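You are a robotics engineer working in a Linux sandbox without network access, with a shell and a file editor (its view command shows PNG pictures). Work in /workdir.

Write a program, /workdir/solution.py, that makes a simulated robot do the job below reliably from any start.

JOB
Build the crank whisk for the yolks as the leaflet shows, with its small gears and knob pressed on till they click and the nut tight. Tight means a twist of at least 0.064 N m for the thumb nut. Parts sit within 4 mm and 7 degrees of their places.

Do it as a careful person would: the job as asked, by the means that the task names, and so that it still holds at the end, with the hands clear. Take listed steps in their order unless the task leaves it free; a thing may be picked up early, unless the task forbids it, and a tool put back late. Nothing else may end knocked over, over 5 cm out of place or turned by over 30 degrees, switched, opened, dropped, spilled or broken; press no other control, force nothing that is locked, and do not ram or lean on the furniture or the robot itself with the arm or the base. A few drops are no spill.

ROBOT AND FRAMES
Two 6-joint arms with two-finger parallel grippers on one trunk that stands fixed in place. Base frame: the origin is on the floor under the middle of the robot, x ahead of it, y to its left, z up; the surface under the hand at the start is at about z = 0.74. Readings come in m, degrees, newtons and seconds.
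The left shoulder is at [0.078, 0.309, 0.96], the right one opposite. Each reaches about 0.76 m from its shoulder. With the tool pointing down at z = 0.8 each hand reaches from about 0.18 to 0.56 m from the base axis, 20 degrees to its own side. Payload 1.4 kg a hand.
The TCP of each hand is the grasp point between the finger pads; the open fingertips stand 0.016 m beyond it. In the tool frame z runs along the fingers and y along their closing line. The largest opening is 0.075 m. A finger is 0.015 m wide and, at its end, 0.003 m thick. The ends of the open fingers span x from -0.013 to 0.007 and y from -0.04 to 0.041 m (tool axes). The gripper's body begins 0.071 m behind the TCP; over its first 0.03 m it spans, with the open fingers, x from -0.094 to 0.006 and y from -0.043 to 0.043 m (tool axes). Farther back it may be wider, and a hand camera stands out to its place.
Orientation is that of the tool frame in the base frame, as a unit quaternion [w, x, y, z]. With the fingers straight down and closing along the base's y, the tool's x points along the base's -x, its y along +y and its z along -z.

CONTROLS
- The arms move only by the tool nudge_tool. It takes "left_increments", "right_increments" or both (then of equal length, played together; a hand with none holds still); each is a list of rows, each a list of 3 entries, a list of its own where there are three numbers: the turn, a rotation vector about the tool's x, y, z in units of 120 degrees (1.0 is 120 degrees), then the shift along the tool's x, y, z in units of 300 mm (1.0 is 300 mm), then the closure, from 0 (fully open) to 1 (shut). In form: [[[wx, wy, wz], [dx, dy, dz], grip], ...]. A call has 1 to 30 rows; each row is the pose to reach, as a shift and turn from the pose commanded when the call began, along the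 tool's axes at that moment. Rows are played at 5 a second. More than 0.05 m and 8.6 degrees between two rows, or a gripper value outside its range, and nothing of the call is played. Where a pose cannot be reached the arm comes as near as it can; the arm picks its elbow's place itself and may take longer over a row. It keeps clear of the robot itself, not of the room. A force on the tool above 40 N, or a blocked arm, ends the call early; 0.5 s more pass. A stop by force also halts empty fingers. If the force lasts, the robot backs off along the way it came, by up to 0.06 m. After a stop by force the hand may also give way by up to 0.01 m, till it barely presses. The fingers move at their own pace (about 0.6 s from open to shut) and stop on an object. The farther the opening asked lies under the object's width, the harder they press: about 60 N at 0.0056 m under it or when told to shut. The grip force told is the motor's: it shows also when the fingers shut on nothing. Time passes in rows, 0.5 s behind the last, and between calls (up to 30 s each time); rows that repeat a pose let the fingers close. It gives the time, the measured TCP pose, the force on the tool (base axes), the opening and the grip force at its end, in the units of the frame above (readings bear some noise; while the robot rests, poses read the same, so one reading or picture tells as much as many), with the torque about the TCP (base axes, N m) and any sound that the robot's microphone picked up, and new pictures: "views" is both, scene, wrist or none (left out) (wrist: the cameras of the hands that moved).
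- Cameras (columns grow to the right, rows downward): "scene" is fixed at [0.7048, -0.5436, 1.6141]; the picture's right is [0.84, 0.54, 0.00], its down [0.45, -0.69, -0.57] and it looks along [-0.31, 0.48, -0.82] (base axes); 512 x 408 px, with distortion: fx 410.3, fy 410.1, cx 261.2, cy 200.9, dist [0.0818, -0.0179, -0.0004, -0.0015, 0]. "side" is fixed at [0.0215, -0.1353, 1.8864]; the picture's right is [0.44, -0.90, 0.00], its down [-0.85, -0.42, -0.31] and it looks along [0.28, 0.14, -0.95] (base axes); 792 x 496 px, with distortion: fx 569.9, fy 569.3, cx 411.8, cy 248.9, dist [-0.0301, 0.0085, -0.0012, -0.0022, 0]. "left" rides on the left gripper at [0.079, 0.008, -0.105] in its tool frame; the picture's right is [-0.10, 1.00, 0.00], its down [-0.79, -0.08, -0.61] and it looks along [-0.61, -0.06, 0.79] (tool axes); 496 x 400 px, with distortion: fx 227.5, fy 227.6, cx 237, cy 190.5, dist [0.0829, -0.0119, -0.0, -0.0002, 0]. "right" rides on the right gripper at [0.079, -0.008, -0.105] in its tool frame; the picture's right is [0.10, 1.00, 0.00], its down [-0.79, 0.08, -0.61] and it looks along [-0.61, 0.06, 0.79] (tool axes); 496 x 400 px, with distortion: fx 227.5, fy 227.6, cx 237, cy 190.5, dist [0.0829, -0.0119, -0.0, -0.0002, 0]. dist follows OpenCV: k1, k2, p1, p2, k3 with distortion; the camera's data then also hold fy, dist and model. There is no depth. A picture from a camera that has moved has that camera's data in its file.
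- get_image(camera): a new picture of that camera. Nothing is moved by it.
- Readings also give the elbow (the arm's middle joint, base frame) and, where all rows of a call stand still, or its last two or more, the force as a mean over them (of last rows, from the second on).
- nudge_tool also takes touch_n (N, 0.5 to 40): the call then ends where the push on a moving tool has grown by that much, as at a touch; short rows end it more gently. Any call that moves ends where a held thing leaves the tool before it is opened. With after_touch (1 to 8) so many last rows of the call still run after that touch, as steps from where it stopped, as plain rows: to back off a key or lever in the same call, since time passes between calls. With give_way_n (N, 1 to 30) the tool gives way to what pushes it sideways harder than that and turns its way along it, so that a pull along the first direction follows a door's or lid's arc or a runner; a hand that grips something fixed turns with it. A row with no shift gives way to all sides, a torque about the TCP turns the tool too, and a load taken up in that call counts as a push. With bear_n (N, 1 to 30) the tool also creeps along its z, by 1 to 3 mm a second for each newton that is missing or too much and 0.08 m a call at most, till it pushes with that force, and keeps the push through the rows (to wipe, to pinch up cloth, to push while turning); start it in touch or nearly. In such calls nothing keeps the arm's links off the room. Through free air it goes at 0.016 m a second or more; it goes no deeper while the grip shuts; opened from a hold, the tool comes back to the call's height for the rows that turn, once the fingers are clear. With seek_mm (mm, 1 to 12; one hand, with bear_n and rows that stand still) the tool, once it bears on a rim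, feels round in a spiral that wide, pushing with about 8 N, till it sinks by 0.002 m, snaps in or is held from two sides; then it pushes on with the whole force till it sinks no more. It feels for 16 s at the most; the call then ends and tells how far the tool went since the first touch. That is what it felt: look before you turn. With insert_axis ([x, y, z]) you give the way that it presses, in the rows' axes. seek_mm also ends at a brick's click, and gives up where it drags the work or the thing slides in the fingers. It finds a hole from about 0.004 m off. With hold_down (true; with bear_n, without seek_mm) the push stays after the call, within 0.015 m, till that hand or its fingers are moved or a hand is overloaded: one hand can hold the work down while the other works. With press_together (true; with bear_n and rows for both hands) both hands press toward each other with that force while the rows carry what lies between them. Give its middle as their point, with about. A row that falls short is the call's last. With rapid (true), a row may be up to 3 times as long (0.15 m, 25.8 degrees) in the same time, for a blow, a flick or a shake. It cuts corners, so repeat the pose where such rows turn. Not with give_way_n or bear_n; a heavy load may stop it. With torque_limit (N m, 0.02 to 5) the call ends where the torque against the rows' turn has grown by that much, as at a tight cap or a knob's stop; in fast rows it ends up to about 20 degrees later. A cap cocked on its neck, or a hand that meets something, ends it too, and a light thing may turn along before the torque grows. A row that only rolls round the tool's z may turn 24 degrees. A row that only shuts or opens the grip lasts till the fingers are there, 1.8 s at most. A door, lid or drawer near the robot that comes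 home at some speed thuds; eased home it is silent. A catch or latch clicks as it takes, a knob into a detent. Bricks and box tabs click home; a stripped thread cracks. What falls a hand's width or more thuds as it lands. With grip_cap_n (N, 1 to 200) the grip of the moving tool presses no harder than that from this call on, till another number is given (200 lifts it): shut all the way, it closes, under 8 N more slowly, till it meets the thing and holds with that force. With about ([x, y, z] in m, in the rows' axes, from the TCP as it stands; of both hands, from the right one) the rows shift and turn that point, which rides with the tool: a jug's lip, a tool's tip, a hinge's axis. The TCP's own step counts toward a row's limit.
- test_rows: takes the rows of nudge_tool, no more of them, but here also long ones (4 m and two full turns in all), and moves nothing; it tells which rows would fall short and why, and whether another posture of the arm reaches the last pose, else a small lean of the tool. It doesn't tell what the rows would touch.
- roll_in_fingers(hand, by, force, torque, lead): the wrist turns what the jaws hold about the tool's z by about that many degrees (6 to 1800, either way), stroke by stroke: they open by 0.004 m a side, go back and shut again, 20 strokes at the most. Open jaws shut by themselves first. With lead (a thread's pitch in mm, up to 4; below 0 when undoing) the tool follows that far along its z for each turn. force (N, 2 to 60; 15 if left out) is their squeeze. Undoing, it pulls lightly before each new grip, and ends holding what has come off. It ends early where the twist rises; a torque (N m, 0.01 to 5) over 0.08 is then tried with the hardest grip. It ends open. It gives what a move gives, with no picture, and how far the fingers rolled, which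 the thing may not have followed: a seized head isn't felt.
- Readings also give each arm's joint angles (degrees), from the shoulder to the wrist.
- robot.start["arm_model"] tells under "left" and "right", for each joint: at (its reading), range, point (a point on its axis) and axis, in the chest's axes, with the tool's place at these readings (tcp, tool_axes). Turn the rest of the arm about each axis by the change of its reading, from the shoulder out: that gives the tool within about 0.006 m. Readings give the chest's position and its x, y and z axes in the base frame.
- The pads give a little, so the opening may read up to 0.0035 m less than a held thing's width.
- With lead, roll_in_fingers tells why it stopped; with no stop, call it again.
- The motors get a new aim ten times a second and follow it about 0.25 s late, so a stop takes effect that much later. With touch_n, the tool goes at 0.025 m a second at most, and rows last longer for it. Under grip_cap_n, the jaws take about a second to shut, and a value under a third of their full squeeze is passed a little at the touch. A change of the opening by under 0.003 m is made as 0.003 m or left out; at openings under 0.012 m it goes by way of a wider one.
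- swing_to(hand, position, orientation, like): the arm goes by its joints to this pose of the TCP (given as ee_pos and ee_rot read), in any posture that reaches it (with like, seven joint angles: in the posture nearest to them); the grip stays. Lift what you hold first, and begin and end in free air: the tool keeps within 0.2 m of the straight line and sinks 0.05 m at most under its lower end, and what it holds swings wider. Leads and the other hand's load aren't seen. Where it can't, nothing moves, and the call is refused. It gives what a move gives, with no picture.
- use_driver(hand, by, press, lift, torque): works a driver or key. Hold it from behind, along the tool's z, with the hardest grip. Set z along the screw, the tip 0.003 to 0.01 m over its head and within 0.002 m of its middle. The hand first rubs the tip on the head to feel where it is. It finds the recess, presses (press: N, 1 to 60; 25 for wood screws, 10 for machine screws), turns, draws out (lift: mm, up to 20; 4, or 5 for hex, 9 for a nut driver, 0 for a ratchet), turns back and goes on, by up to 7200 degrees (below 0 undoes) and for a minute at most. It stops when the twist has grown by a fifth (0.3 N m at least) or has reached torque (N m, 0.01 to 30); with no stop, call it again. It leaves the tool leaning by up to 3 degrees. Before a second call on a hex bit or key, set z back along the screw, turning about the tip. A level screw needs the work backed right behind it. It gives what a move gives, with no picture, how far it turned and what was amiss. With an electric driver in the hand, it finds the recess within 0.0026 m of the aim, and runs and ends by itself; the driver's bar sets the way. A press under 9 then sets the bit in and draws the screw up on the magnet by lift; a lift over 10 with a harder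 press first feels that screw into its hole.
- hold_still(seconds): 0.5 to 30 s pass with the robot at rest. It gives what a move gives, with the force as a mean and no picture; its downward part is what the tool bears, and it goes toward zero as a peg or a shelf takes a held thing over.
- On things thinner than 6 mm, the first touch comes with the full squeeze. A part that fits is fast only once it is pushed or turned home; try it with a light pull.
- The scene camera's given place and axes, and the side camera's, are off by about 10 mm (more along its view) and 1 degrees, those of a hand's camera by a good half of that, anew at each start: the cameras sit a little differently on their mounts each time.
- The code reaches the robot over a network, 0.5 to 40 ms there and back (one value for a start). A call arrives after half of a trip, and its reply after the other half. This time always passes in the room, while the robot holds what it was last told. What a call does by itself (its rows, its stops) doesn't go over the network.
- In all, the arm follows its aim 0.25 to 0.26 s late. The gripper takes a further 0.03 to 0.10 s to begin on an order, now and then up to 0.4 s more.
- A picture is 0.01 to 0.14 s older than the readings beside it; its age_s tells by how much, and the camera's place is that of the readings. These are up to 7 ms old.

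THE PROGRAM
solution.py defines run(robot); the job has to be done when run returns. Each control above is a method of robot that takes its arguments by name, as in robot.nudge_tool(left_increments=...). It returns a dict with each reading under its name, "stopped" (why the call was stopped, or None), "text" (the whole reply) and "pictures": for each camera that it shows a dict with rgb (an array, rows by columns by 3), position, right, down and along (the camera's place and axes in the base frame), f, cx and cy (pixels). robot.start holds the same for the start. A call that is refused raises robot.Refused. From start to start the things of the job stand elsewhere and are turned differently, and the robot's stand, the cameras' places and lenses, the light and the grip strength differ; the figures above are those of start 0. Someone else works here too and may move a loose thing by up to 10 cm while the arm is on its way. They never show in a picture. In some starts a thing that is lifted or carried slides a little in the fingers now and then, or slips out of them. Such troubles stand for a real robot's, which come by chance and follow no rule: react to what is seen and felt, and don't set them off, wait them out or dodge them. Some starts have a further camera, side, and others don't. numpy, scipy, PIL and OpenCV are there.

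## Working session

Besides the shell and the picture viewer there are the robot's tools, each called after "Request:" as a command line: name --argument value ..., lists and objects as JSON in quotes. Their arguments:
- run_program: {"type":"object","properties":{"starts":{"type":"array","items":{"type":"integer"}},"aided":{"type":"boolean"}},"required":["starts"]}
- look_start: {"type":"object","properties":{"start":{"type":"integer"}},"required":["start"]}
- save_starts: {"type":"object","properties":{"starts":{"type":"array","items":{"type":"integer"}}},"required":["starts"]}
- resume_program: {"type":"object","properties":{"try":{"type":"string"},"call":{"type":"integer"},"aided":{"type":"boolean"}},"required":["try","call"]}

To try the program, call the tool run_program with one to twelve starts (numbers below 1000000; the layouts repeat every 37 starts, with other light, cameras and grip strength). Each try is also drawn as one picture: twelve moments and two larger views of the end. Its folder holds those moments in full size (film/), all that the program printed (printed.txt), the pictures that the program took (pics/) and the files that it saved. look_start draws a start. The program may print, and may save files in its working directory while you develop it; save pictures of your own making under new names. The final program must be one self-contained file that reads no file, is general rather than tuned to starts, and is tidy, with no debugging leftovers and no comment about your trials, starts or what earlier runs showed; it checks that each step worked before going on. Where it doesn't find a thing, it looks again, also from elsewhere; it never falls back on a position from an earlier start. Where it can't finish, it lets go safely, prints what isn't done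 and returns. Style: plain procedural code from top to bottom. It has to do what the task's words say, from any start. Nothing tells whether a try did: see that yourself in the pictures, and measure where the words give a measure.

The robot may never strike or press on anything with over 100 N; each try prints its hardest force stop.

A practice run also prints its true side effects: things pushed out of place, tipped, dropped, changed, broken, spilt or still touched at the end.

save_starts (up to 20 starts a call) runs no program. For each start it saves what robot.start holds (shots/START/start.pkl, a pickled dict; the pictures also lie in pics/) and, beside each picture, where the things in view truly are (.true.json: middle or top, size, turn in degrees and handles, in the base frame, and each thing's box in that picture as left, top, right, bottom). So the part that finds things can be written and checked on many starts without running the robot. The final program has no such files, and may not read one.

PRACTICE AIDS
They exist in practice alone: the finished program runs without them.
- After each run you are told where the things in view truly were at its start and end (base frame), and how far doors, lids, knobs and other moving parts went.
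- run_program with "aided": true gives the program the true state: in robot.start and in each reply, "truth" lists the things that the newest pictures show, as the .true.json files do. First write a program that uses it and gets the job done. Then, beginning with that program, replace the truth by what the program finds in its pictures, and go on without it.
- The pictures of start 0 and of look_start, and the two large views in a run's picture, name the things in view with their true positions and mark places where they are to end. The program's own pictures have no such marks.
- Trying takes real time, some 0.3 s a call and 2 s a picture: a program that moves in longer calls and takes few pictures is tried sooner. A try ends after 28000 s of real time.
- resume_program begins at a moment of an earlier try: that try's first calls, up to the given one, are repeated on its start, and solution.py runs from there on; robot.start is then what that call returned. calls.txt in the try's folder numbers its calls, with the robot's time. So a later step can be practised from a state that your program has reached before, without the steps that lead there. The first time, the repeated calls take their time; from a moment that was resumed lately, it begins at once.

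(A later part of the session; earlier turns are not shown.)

```bash
cd /workdir && ls runs/004_start0 runs/004_start0/pics | head -80; cat runs/004_start0/calls.txt | cut -c1-200 | head; grep -v "^\[{" runs/004_start0/printed.txt | cut -c1-900 | head -120
```

```text
runs/004_start0:
calls.txt
film
film.png
log.pkl
pics
printed.txt
solution.py

runs/004_start0/pics:
000_left.json
000_left.png
000_right.json
000_right.png
000_scene.json
000_scene.png
000_side.json
000_side.png
001_left.json
001_left.png
002_left.json
002_left.png
003_left.json
003_left.png
005_left.json
005_left.png
006_left.json
006_left.png
007_left.json
007_left.png
009_left.json
009_left.png
010_left.json
010_left.png
011_left.json
011_left.png
013_left.json
013_left.png
014_left.json
014_left.png
016_left.json
016_left.png
017_left.json
017_left.png
018_left.json
018_left.png
020_left.json
020_left.png
021_right.json
021_right.png
022_right.json
022_right.png
024_right.json
024_right.png
025_right.json
025_right.png
026_right.json
026_right.png
028_right.json
028_right.png
029_right.json
029_right.png
031_right.json
031_right.png
1 2.2 s nudge_tool
2 4.3 s nudge_tool
3 5.4 s nudge_tool
4 7.5 s nudge_tool
5 9.3 s nudge_tool
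6 10.6 s nudge_tool
7 12.3 s nudge_tool
8 14.4 s nudge_tool
9 17.8 s nudge_tool
10 20.5 s nudge_tool
/workdir/runs/004_start0 ['.link', 'solution.py', 'printed.txt', 'pics'] 2 ['Refused', 'start']
dict_keys(['stopped', 'text', 'time_s', 'left_ee_pos', 'left_ee_rot', 'left_force', 'left_wrist_torque', 'left_finger_gap', 'left_finger_force', 'left_joint angles', 'left_elbow', 'right_ee_pos', 'right_ee_rot', 'right_force', 'right_wrist_torque', 'right_finger_gap', 'right_finger_force', 'right_joint angles', 'right_elbow', 'chest position', 'chest axes', 'truth', 'pictures', 'arm_model'])
left [0.35 0.25 0.95] err [-0.5  0.2 -0.5] [-0.1  0.1  0.1] None [1.2, 0.2, 0.2] real 0.9
time_s: 2.2
left_ee_pos: [0.3495, 0.2502, 0.9495]
left_ee_rot: [0.17, 0.17, 0.97, -0.031]
left_force: [1.2, 0.2, 0.2]
left_wrist_torque: [-0.01, -0.02, -0.03]
left_finger_gap: 0.075
left_finger_force: 0.1
left_joint angles: [9.2, -3.5, 0.0, 114.8, 49.1, 86.3, -10.1]
left_elbow: [0.0639, 0.2988, 1.2241]
right_ee_pos: [0.2889, -0.1679, 0.9815]
right_ee_rot: [0.002, -0.001, 1.0, 0.003]
right_force: [0.0, 0.1, 0.0]
right_wrist_torque: [0.03, -0.02, -0.01]
right_finger_gap: 0.075
right_finger_force: 0.1
right_joint angles: [25.7, 6.5, 0.0, 97.4, 75.8, 89.8, 25.6]
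right_elbow: [0.1051, -0.2781, 1.2222]
left joints allow a turn about the tool's z of: [110.0, -130.0]
chest position: [0.0, 0.0001, 0.9599]
chest axes: [[1.0, 0.0, 0.0], [0.0, 1.0, 0.0], [0.0, 0.0, 1.0]]
dict_keys(['stopped', 'text', 'time_s', 'left_ee_pos', 'left_ee_rot', 'left_force', 'left_wrist_torque', 'left_finger_gap', 'left_finger_force', 'left_joint angles', 'left_elbow', 'right_ee_pos', 'right_ee_rot', 'right_force', 'right_wrist_torque', 'right_finger_gap', 'right_finger_force', 'right_joint angles', 'right_elbow', "left joints allow a turn about the tool's z of", 'chest position', 'chest axes', 'truth', 'pictures'])
left [0.5  0.15 0.95] err [-1.2  0.   1. ] [-0.2 -0.2  0.1] None [-3.4, 1.4, -1.2] real 0.8
left [0.56 0.12 0.93] err [-36.2  18.7  13.5] [ -4.5 -11.8  -0.2] None [-3.9, 1.5, -0.2] real 0.5
time_s: 5.4
left_ee_pos: [0.5238, 0.1387, 0.9435]
left_ee_rot: [0.108, 0.174, 0.979, -0.021]
left_force: [-3.9, 1.5, -0.2]
left_wrist_torque: [0.03, -0.04, -0.02]
left_finger_gap: 0.075
left_finger_force: 0.0
left_joint angles: [19.1, 59.5, 0.0, 22.4, 85.5, 89.6, -0.9]
left_elbow: [0.2939, 0.219, 1.0941]
left hand out of reach, approached as far as the arm can: row 2 (row 2: joint 4 at its end (1 is at the shoulder); short by 0.019 m and 5.0 degrees)
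right_ee_pos: [0.2889, -0.1679, 0.9815]
right_ee_rot: [0.002, -0.001, 1.0, 0.003]
right_force: [-0.1, 0.2, 0.7]
right_wrist_torque: [0.0, -0.02, 0.02]
right_finger_gap: 0.075
right_finger_force: 0.1
right_joint angles: [25.7, 6.5, 0.0, 97.4, 75.8, 89.8, 25.6]
right_elbow: [0.1051, -0.2781, 1.2222]
left joints allow a turn about the tool's z of: [120.0, -120.0]
chest position: [0.0, 0.0001, 0.9599]
chest axes: [[1.0, 0.0, 0.0], [0.0, 1.0, 0.0], [0.0, 0.0, 1.0]]
left [0.4  0.2  0.95] err [-36.3  17.4 -26. ] [ -3.9 -11.1  -0. ] None [0.5, -1.0, 0.4] real 0.8
left [0.37 0.08 0.88] err [-25.1  13.8 -19.2] [ -4.3 -11.3   0.1] None [-2.3, 1.4, -0.3] real 0.7
left [0.37 0.08 0.88] err [-24.9  13.4 -18.9] [ -4.1 -11.3  -0.2] None [-1.6, 0.3, -0.8] real 0.6
left [0.4  0.2  0.95] err [-35.7  17.9 -25.8] [ -3.9 -11.   -0. ] None [1.1, -0.5, 0.0] real 0.8
left [0.49 0.12 0.8 ] err [-10.    9.    3.9] [ -4.4 -11.5  -0.2] None [-1.7, 0.4, -0.3] real 0.8
left [0.49 0.12 0.8 ] err [-5.8  6.8  2.6] [ -4.8 -11.9   0.4] None [1.3, -0.1, 0.6] real 1.2
left [0.4  0.2  0.95] err [-35.5  16.9 -25.9] [ -3.8 -11.2  -0.6] None [2.4, -1.4, 0.9] real 1.0
left [0.43 0.41 0.86] err [-18.9   4.1 -28.4] [ -4.9 -11.2  -1.1] None [-0.7, -2.3, 0.7] real 0.9
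left [0.42 0.41 0.84] err [ -9.9   1.3 -24.7] [ -5.9 -12.8   0.7] None [0.2, -1.1, 2.0] real 1.0
left [0.3  0.4  0.82] err [ 46.2  10.7 -31.6] [ -4.2 -22.8  -2.2] None [4.1, -4.6, 13.0] real 1.0
left [0.27 0.52 0.79] err [ 69.6 -82.2  15.8] [-33.2 -31.4   6.2] stopped in row 6 (left hand): the arm was blocked; the commanded pose is now the measured one [2.1, 0.1, 5.8] real 1.0
left [0.3  0.4  0.95] err [-22.5  14.4  29.1] [-28.5 -28.3   4.8] None [0.3, 0.0, -0.5] real 0.9
right [ 0.33 -0.27  0.82] err [ 0.5 -0.8  2.1] [-0.1 -0.3  0. ] None [0.5, -0.3, 0.8] real 0.8
right [ 0.33 -0.16  0.79] err [-1.9 -0.5  0.3] [0.1 0.1 0.2] None [-1.5, 1.1, 0.5] real 0.7
right [ 0.36 -0.38  0.79] err [0.2 1.8 0.8] [ 0.3 -0.3 -0.1] None [-1.3, 0.2, 0.1] real 1.2
right [ 0.53 -0.35  0.82] err [-0.8 -0.3  1.8] [-0.1 -0.1  0.1] None [-1.8, -1.1, 0.2] real 0.7
right [ 0.38 -0.03  0.86] err [ 0.4 -0.2  1. ] [-0.1 -0.1  0.2] None [-2.4, -1.3, 0.7] real 1.0
right [ 0.37 -0.05  0.8 ] err [-0.5 17.5 16.1] [ 4.2 -0.5  2. ] None [-1.6, 1.7, 5.0] real 1.1
right [ 0.24 -0.05  0.79] err [18.5 13.6  4.5] [ 2.9 -3.1 -2. ] None [3.5, 1.5, 2.7] real 1.4
right [ 0.3  -0.2   0.95] err [ -1.5  -5.8 -10.9] [-2.1  1.1  0.3] None [0.1, 0.5, -5.2] real 1.5
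time_s: 49.3
left_ee_pos: [0.2775, 0.4151, 0.9795]
left_ee_rot: [0.198, -0.203, 0.917, -0.281]
left_force: [-0.8, -0.6, -0.2]
left_wrist_torque: [0.0, -0.02, -0.01]
left_finger_gap: 0.075
left_finger_force: 0.0
left_joint angles: [-50.0, 1.1, 0.0, 110.0, 70.8, 49.9, -25.8]
left_elbow: [0.0761, 0.3193, 1.2239]
right_ee_pos: [0.2985, -0.2058, 0.9391]
right_ee_rot: [-0.01, -0.003, 1.0, -0.018]
right_force: [0.1, 0.5, -5.2]
right_wrist_torque: [-0.28, 0.04, -0.02]
right_finger_gap: 0.0071
right_finger_force: 60.1
right_joint angles: [19.4, 7.9, 0.0, 105.6, 68.1, 91.6, 19.1]
right_elbow: [0.113, -0.2811, 1.221]
right joints allow a turn about the tool's z of: [100.0, -140.0]
chest position: [0.0, 0.0001, 0.9599]
chest axes: [[1.0, 0.0, 0.0], [0.0, 1.0, 0.0], [0.0, 0.0, 1.0]]
stops so far: 1
{'stopped': None, 'text': 'right hand would fall short: row 1 (row 1: joint 4 at its end (1 is at the shoulder); short by 0.432 m and 0.0 degrees; no clear posture reaches the last pose from here)', 'right hand would fall short': 'row 1 (row 1: joint 4 at its end (1 is at the shoulder); short by 0.432 m and 0.0 degrees; no clear posture reaches the last pose from here)', 'truth': [{'name': 'beating bowl', 'centre': [0.31, -0.149, 0.914], 'size': [0.141, 0.141, 0.088], 'yaw': -110.0, 'tilt': 11, 'foot_top_z': [0.855, 0.973]}, {'name': 'wire beater', 'centre': [0.257, 0.521, 0.755], 'size': [0.04, 0.035, 0.098], 'yaw': -172.0, 'tilt': 105, 'foot_top_z': [0.717, 0.792]}, {'name': 'wire beater', 'centre': [0.485, 0.121, 0.755], 'size': [0.04, 0.035, 0.098], 'yaw': 7.0, 'tilt': 105, 'foot_top_z': [0.726, 0.784]}, {'name': 'gear lid', 'centre': [0.403, 0.423, 0.789], 'size': [0.202, 0.149, 0.0
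```

View /workdir/runs/004_start0/film.png

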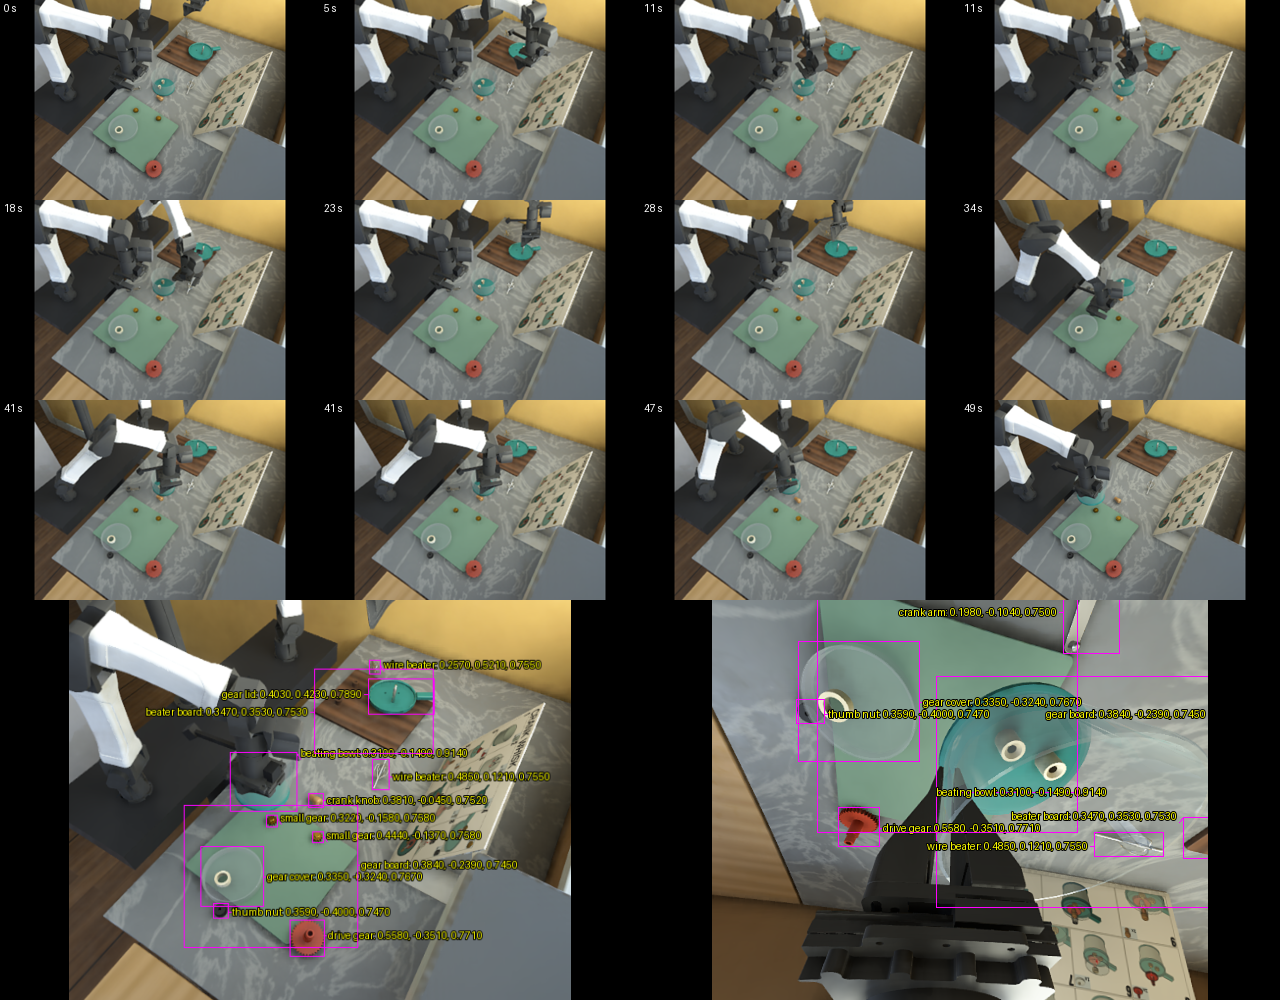

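```bash
cd /workdir && cat > mont.py <<'E'
import sys,cv2,numpy as np
# usage: mont.py out cols scale files...
out=sys.argv[1]; cols=int(sys.argv[2]); sc=float(sys.argv[3]); fs=sys.argv[4:]
ims=[]
for f in fs:
    crop=None
    if '@' in f: f,c=f.split('@'); crop=list(map(int,c.split(',')))
    im=cv2.imread(f)
    if crop: im=im[crop[1]:crop[3],crop[0]:crop[2]]
    im=cv2.resize(im,None,fx=sc,fy=sc,interpolation=cv2.INTER_CUBIC if sc>=1 else cv2.INTER_AREA)
    cv2.putText(im,f.split('/')[-1][:-4],(4,14),0,0.5,(0,255,255),1); ims.append(im)
H=max(i.shape[0] for i in ims); W=max(i.shape[1] for i in ims)
rows=(len(ims)+cols-1)//cols
M=np.zeros((rows*H,cols*W,3),np.uint8)
for k,i in enumerate(ims): M[k//cols*H:k//cols*H+i.shape[0],k%cols*W:k%cols*W+i.shape[1]]=i
cv2.imwrite(out,M)
E
P=runs/004_start0/pics; python3 mont.py tmp/a.png 4 1 $P/00[1-9]_left.png $P/01[0-8]_left.png; python3 mont.py tmp/b.png 4 1 $P/02*_right.png $P/03*_right.png
```

```text
(no output)
```

View /workdir/tmp/a.png

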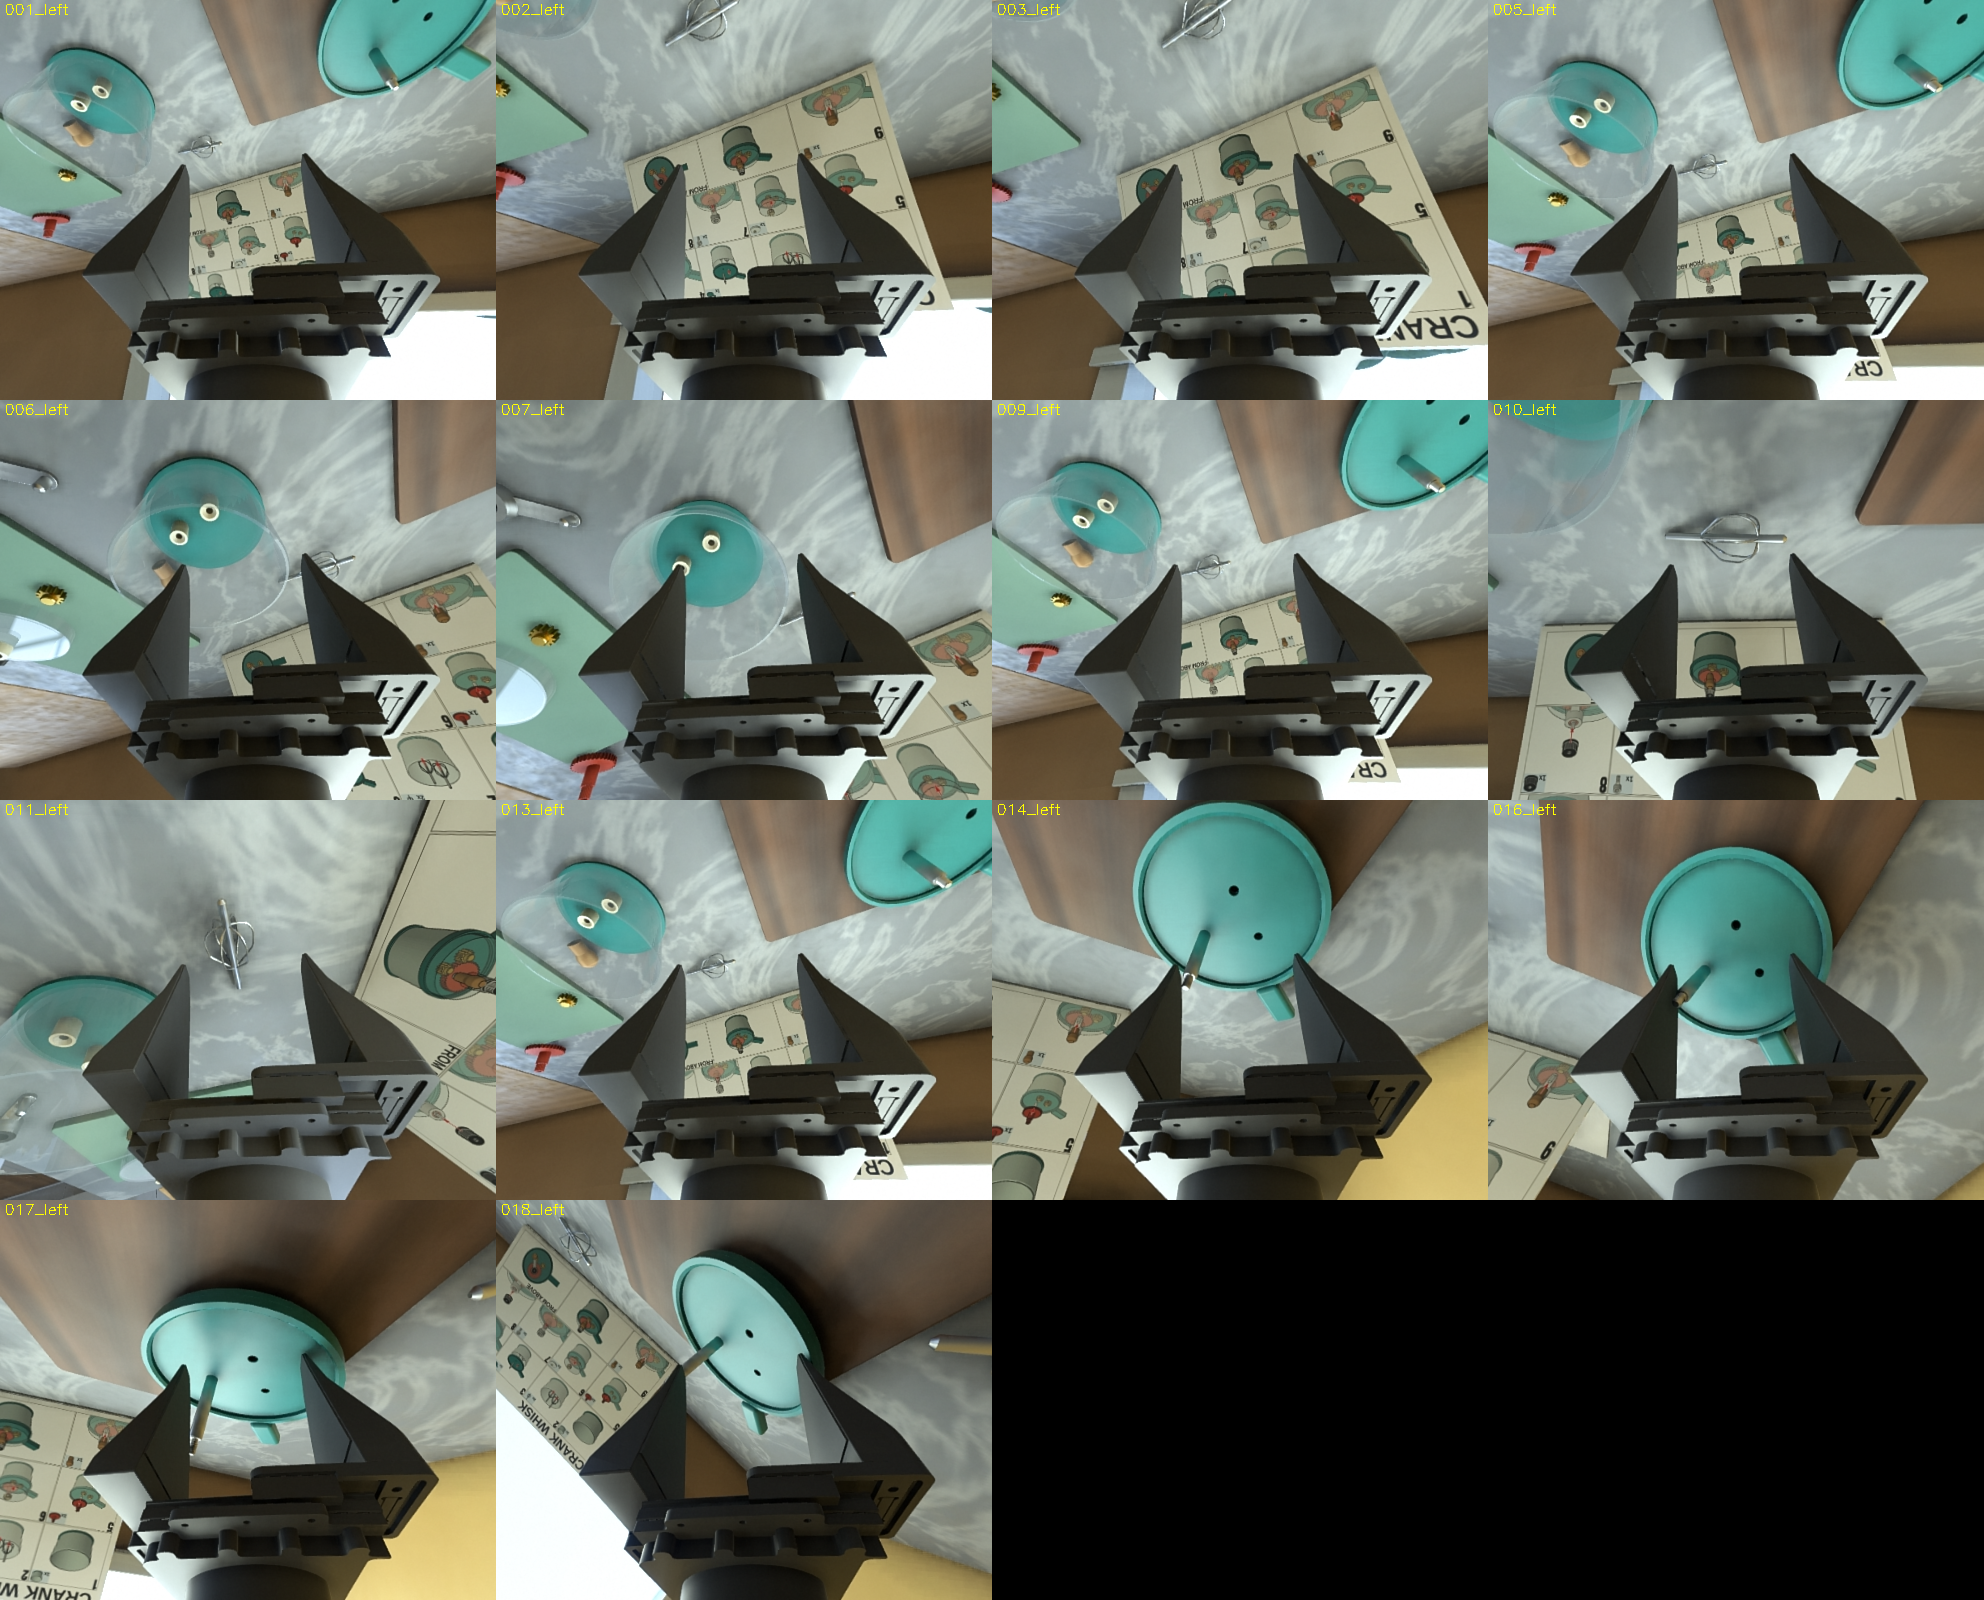

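View /workdir/tmp/b.png

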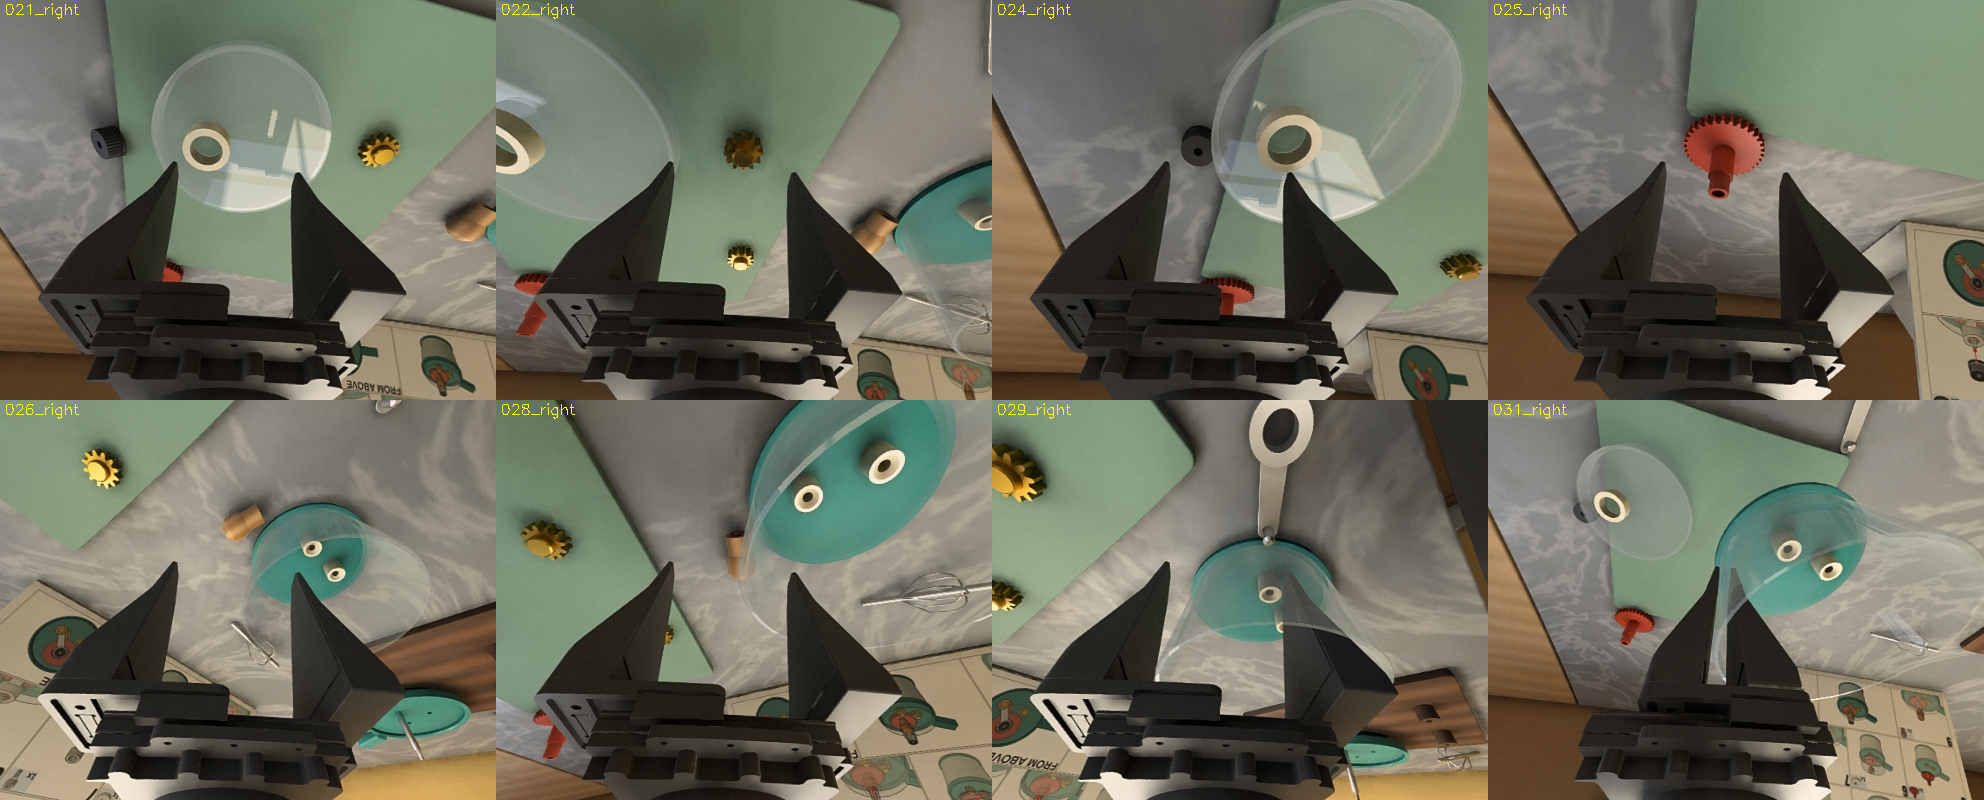

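```bash
cd /workdir && P=runs/004_start0/pics; python3 mont.py tmp/a.png 3 4 $P/010_left.png@160,85,310,195 $P/011_left.png@155,90,305,200 $P/028_right.png@346,140,496,250 $P/028_right.png@280,20,430,130 $P/025_right.png@160,100,310,210 $P/024_right.png@180,90,330,200 $P/029_right.png@210,0,360,160 $P/026_right.png@70,40,280,160 $P/017_left.png@130,130,280,270
```

```text
(no output)
```

View /workdir/tmp/a.png

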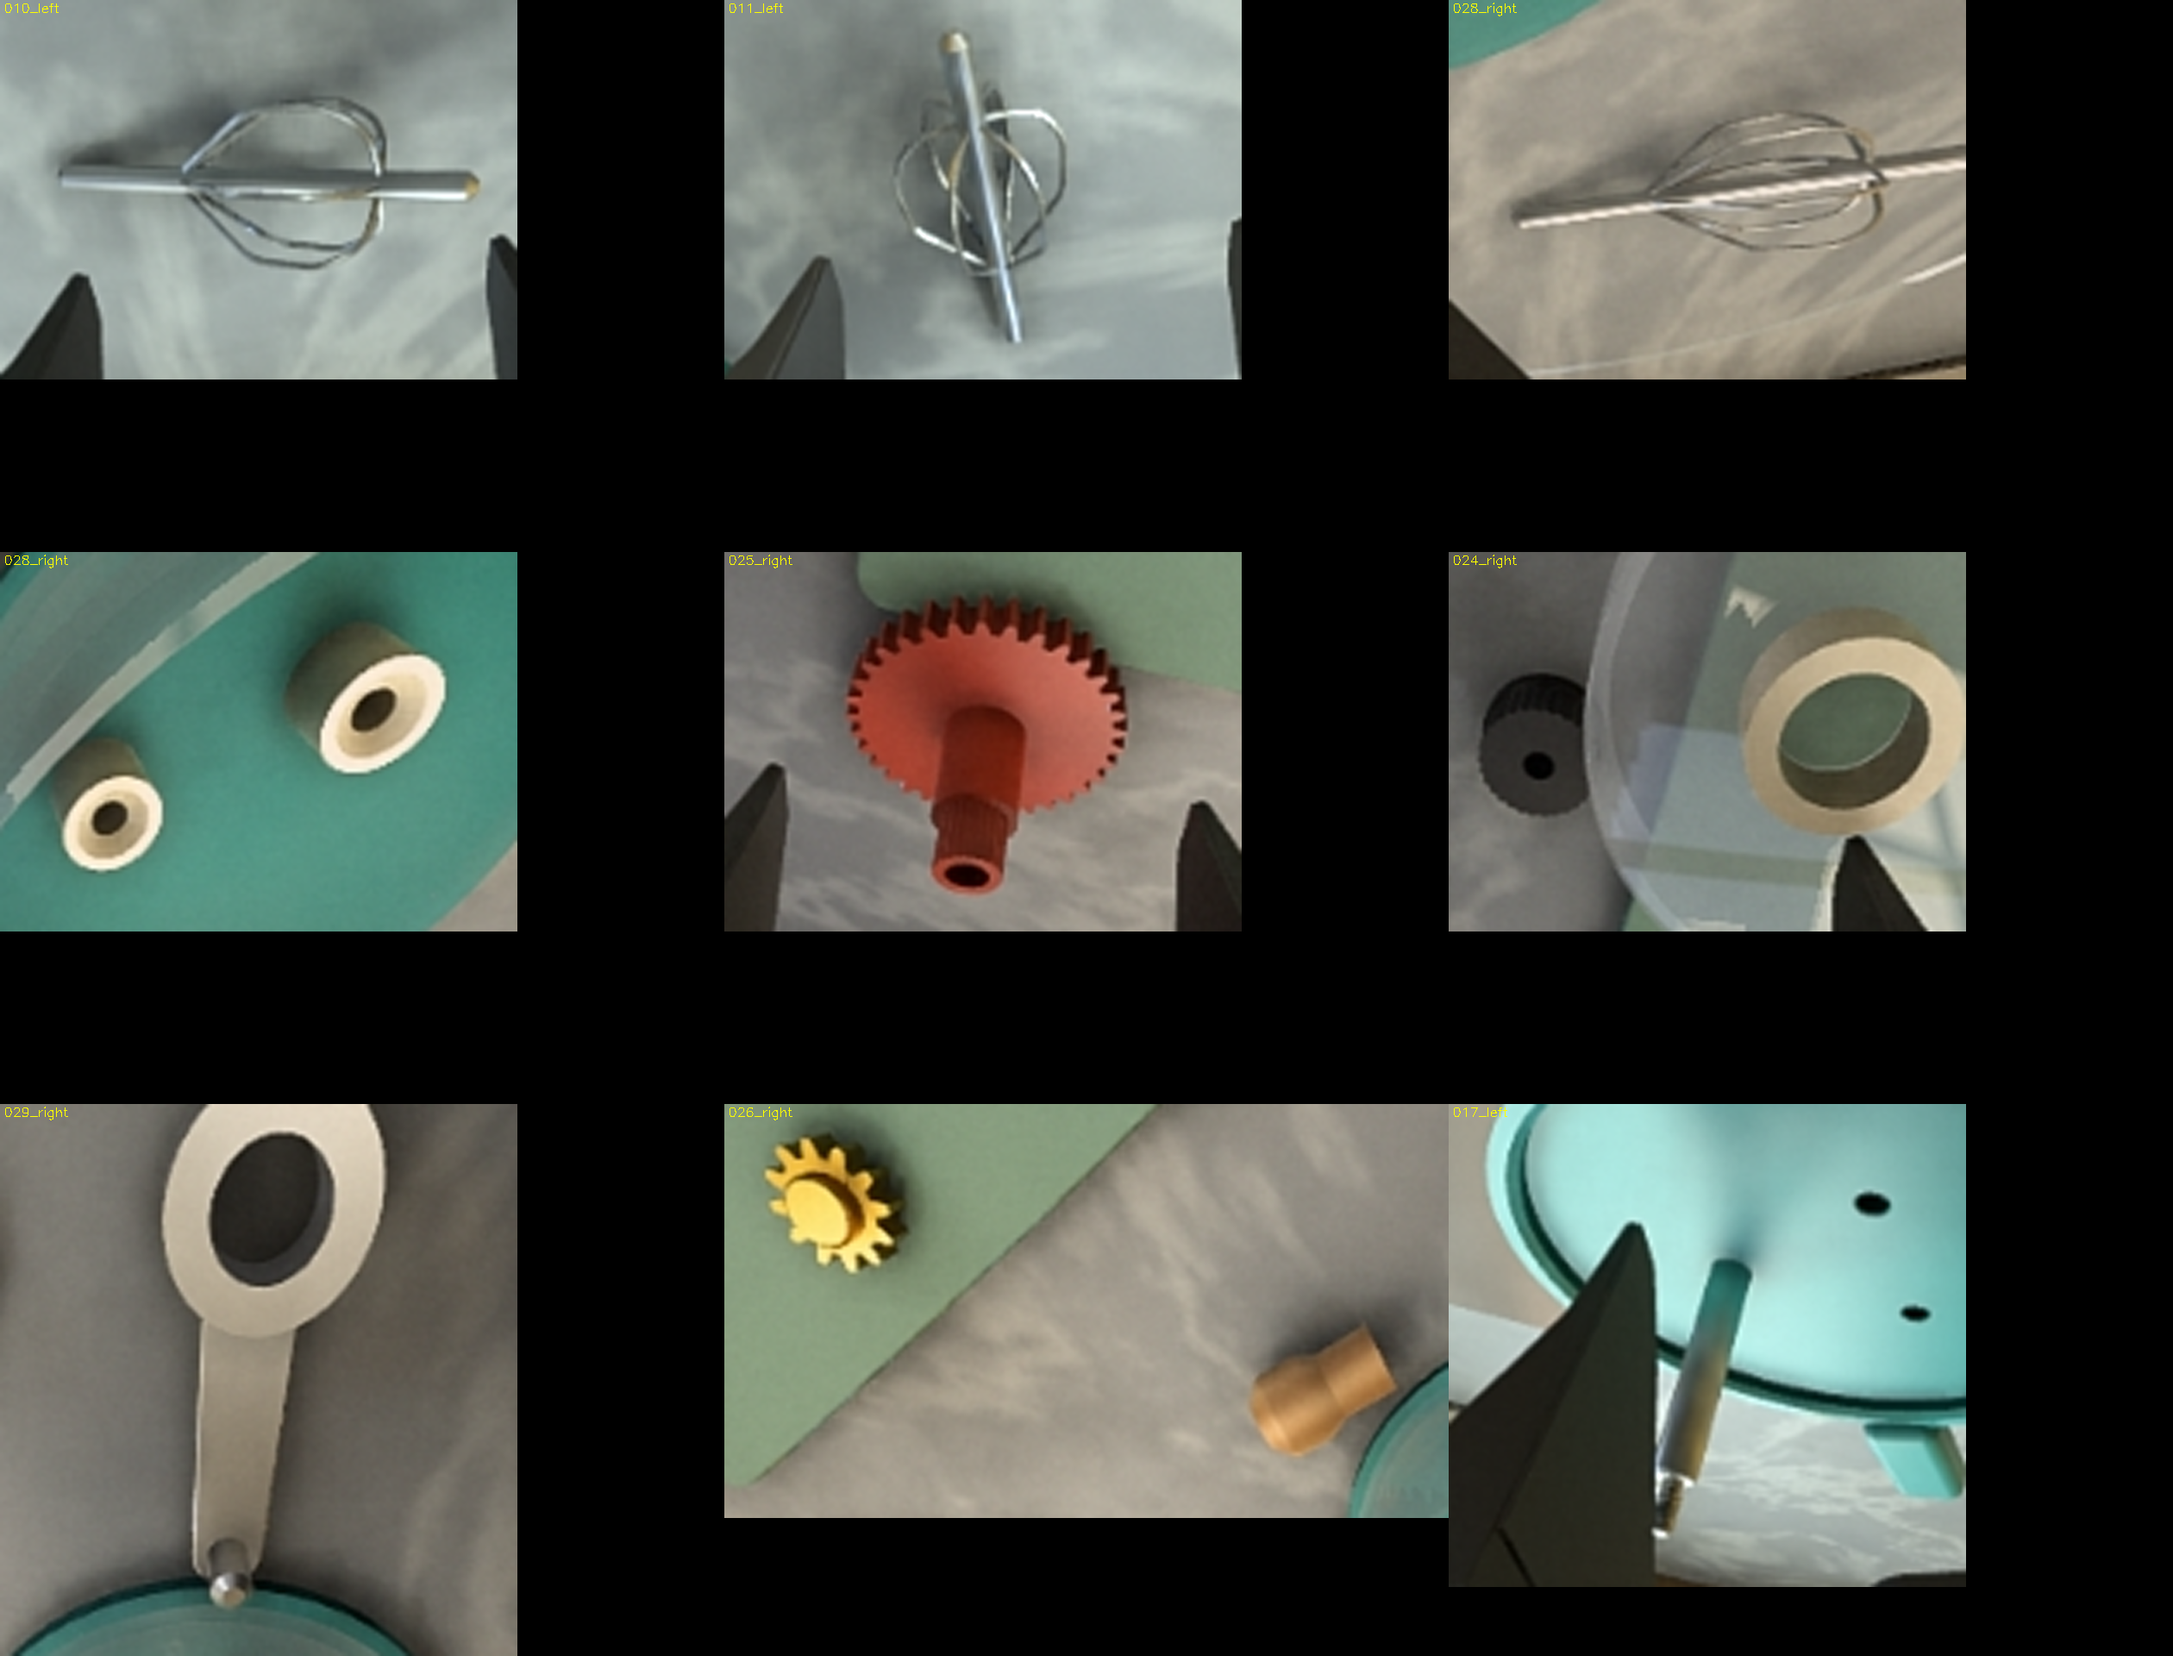

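```bash
cd /workdir && cat > kin0.py <<'E'
import numpy as np, pickle
from scipy.spatial.transform import Rotation as Rot
np.set_printoptions(precision=4,suppress=True,linewidth=160)
def qR(q): return Rot.from_quat([q[1],q[2],q[3],q[0]]).as_matrix()
def fk(m,q):
    R=np.eye(3); t=np.zeros(3)
    for i in range(7):
        a=np.array(m['axis'][i]); 
        if not a.any(): continue
        a/=np.linalg.norm(a); p=np.array(m['point'][i])
        Ri=Rot.from_rotvec(a*np.radians(q[i]-m['at'][i])).as_matrix()
        t=t+R@(p-Ri@p); R=R@Ri
    return R@np.array(m['tcp'])+t+[0,0,0.96], R@np.array(m['tool_axes']).T
if __name__=='__main__':
    s=pickle.load(open('shots/0/start.pkl','rb')); log=pickle.load(open('runs/004_start0/log.pkl','rb'))
    for r in log:
        for h in r['pictures']:
            p,R=fk(s['arm_model'][h],r[h+'_joint angles'])
            c=r['pictures'][h]; Rt=qR(r[h+'_ee_rot'])
            print(h,(p-r[h+'_ee_pos'])*1000,Rot.from_matrix(R@Rt.T).as_rotvec(degrees=True), Rt.T@(c['position']-r[h+'_ee_pos']), Rt.T@c['along'], c['age_s'])
    for k in (0,1,2):
        s=pickle.load(open(f'shots/{k}/start.pkl','rb'))
        for h in ('left','right'):
            m=s['arm_model'][h]; q=[0,0,0,90,90,90,0]
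            R=np.eye(3); t=np.zeros(3); print(k,h)
            for i in range(7):
                a=np.array(m['axis'][i]); 
                if not a.any(): continue
                a/=np.linalg.norm(a); p=np.array(m['point'][i])
                print('  ',i,R@p+t,R@a)
                Ri=Rot.from_rotvec(a*np.radians(q[i]-m['at'][i])).as_matrix()
                t=t+R@(p-Ri@p); R=R@Ri
            print('  ',R@np.array(m['tcp'])+t, (R@np.array(m['tool_axes']).T).ravel())
E
python3 kin0.py
```

```text
left [ 0.0726 -0.1995 -0.1421] [ 0.0565 -0.0505 -0.0398] [ 0.0793  0.0078 -0.1048] [-0.6086 -0.0596  0.7913] 0.039
left [ 0.1219 -0.0851  0.1452] [-0.0063  0.0371 -0.1053] [ 0.0791  0.0081 -0.1048] [-0.608  -0.061   0.7917] 0.04
left [0.1774 0.1134 0.3143] [0.0115 0.0193 0.1186] [ 0.0792  0.0076 -0.1049] [-0.6083 -0.0585  0.7915] 0.018
left [-0.4858 -0.0733 -0.1742] [-0.0542  0.039   0.03  ] [ 0.0795  0.0076 -0.1047] [-0.6102 -0.0593  0.79  ] 0.019
left [0.2334 0.3379 0.355 ] [ 0.0326 -0.0474 -0.0062] [ 0.0795  0.0081 -0.105 ] [-0.6091 -0.0605  0.7908] 0.018
left [-0.4912  0.2906 -0.176 ] [ 0.087   0.0274 -0.0366] [ 0.0794  0.0079 -0.1046] [-0.6099 -0.0593  0.7903] 0.041
left [-0.3339 -0.1309 -0.1845] [-0.002   0.1128  0.0341] [ 0.0792  0.0078 -0.1048] [-0.6079 -0.0586  0.7919] 0.04
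left [ 0.397  -0.3506  0.3766] [-0.0883 -0.0901  0.0097] [ 0.0794  0.0078 -0.1047] [-0.6092 -0.0597  0.7908] 0.041
left [0.4369 0.2525 0.2053] [-0.0099  0.0058  0.0427] [ 0.0793  0.0078 -0.1046] [-0.6093 -0.0599  0.7907] 0.043
left [0.1281 0.1638 0.1081] [-0.0633 -0.0487  0.0486] [ 0.0792  0.0078 -0.1046] [-0.61   -0.0601  0.7901] 0.034
left [0.1489 0.0597 0.3351] [-0.0065 -0.1012 -0.0282] [ 0.0793  0.0079 -0.1049] [-0.6093 -0.0601  0.7906] 0.025
left [ 0.142  -0.0662  0.2162] [-0.0116  0.0901  0.0275] [ 0.0791  0.0079 -0.1051] [-0.6078 -0.0594  0.7919] 0.024
left [-0.3493 -0.2451 -0.0936] [ 0.0071  0.0872 -0.0467] [ 0.0794  0.008  -0.1048] [-0.6081 -0.0593  0.7917] 0.024
left [-0.0526 -0.2705 -0.1175] [-0.0685  0.0441  0.0369] [ 0.0793  0.0079 -0.1046] [-0.6096 -0.0584  0.7906] 0.027
left [ 0.2086  0.0321 -0.3465] [-0.0701 -0.0486  0.041 ] [ 0.0792  0.0079 -0.1047] [-0.61   -0.0596  0.7902] 0.028
right [-0.252   0.1792  0.1289] [ 0.0387  0.1369 -0.0047] [ 0.079  -0.0075 -0.1052] [-0.6076  0.0598  0.792 ] 0.032
right [0.4706 0.1097 0.3901] [ 0.0724 -0.0303 -0.0338] [ 0.0791 -0.0073 -0.105 ] [-0.6083  0.0594  0.7915] 0.022
right [-0.2729  0.1081 -0.2702] [ 0.0068  0.0599 -0.089 ] [ 0.0791 -0.0072 -0.1045] [-0.6084  0.0588  0.7914] 0.046
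right [0.3937 0.015  0.2977] [ 0.0579 -0.0495  0.0744] [ 0.0791 -0.0077 -0.1048] [-0.6081  0.0605  0.7916] 0.036
right [-0.2982  0.1647 -0.0502] [0.0591 0.0102 0.0551] [ 0.0793 -0.0077 -0.1047] [-0.6092  0.0606  0.7908] 0.038
right [ 0.3543 -0.108   0.0072] [ 0.0496  0.0082 -0.0787] [ 0.0789 -0.0075 -0.1049] [-0.6081  0.0592  0.7915] 0.029
right [-0.0222  0.0189 -0.0711] [-0.0412 -0.033   0.1103] [ 0.0791 -0.0078 -0.1046] [-0.6077  0.061   0.7918] 0.031
right [0.312  0.2023 0.3712] [ 0.0291 -0.1603 -0.0234] [ 0.0791 -0.007  -0.1046] [-0.6099  0.0583  0.7903] 0.032
0 left
   0 [ 0.06    0.3    -0.0409] [ 0.  0. -1.]
   1 [ 0.08  0.3  -0.  ] [-0.  1.  0.]
   3 [0.08  0.3   0.264] [-0.  1.  0.]
   4 [0.325 0.3   0.324] [-0.  1. -0.]
   5 [0.3645 0.3    0.25  ] [ 1.      0.0001 -0.    ]
   6 [0.3251 0.3    0.2147] [0.     0.0001 1.    ]
   [0.281  0.3    0.0837] [-1.     -0.0002 -0.     -0.0001  1.     -0.0001 -0.     -0.     -1.    ]
0 right
   0 [ 0.06   -0.3    -0.0409] [0. 0. 1.]
   1 [ 0.08 -0.3   0.  ] [0.0001 1.     0.    ]
   3 [ 0.08  -0.3    0.264] [ 0.0001  1.     -0.    ]
   4 [ 0.325 -0.3    0.324] [ 0.0001  1.     -0.    ]
   5 [ 0.3645 -0.3     0.25  ] [-1.      0.0001  0.    ]
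   6 [ 0.325  -0.3     0.2147] [-0.      0.0001 -1.    ]
   [ 0.281  -0.3     0.0837] [-1.      0.0001 -0.      0.0001  1.      0.0001  0.      0.0001 -1.    ]
1 left
   0 [ 0.06    0.3    -0.0409] [ 0.  0. -1.]
   1 [ 0.08  0.3  -0.  ] [-0.  1.  0.]
   3 [0.08   0.2999 0.264 ] [-0.  1.  0.]
   4 [0.325 0.3   0.324] [-0.  1.  0.]
   5 [0.3645 0.3    0.25  ] [1.     0.     0.0001]
   6 [0.325  0.3    0.2147] [-0. -0.  1.]
   [0.2811 0.3    0.0837] [-1. -0.  0. -0.  1.  0. -0.  0. -1.]
1 right
   0 [ 0.06   -0.3    -0.0409] [0. 0. 1.]
   1 [ 0.08 -0.3  -0.  ] [0.0001 1.     0.    ]
   3 [ 0.08  -0.3    0.264] [0.0001 1.     0.    ]
   4 [ 0.325 -0.3    0.324] [0.0001 1.     0.    ]
   5 [ 0.3645 -0.3     0.25  ] [-1.     -0.     -0.0001]
   6 [ 0.325  -0.3     0.2147] [ 0.0001 -0.0001 -1.    ]
   [ 0.281  -0.3001  0.0837] [-1.      0.      0.0001  0.      1.     -0.0001 -0.0001 -0.0001 -1.    ]
2 left
   0 [ 0.06    0.3    -0.0409] [ 0.  0. -1.]
   1 [ 0.08  0.3  -0.  ] [0. 1. 0.]
   3 [0.08  0.3   0.264] [ 0.  1. -0.]
   4 [0.325  0.3    0.3241] [0. 1. 0.]
   5 [0.3644 0.3001 0.25  ] [ 1.      0.0001 -0.    ]
   6 [0.325  0.3    0.2147] [-0.  0.  1.]
   [0.2809 0.3    0.0838] [-1.      0.      0.     -0.      1.     -0.     -0.0001 -0.     -1.    ]
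2 right
   0 [ 0.06   -0.3    -0.0409] [0. 0. 1.]
   1 [ 0.08   -0.2999  0.    ] [0.0001 1.     0.    ]
   3 [ 0.08  -0.3    0.264] [0.0001 1.     0.    ]
   4 [ 0.3251 -0.3     0.324 ] [ 0.0001  1.     -0.    ]
   5 [ 0.3645 -0.3     0.25  ] [-1.      0.0001  0.0001]
   6 [ 0.325  -0.3     0.2147] [-0.0001  0.0001 -1.    ]
   [ 0.2809 -0.3     0.0837] [-1.      0.0001 -0.0001  0.0001  1.      0.0001  0.0001  0.0001 -1.    ]
```

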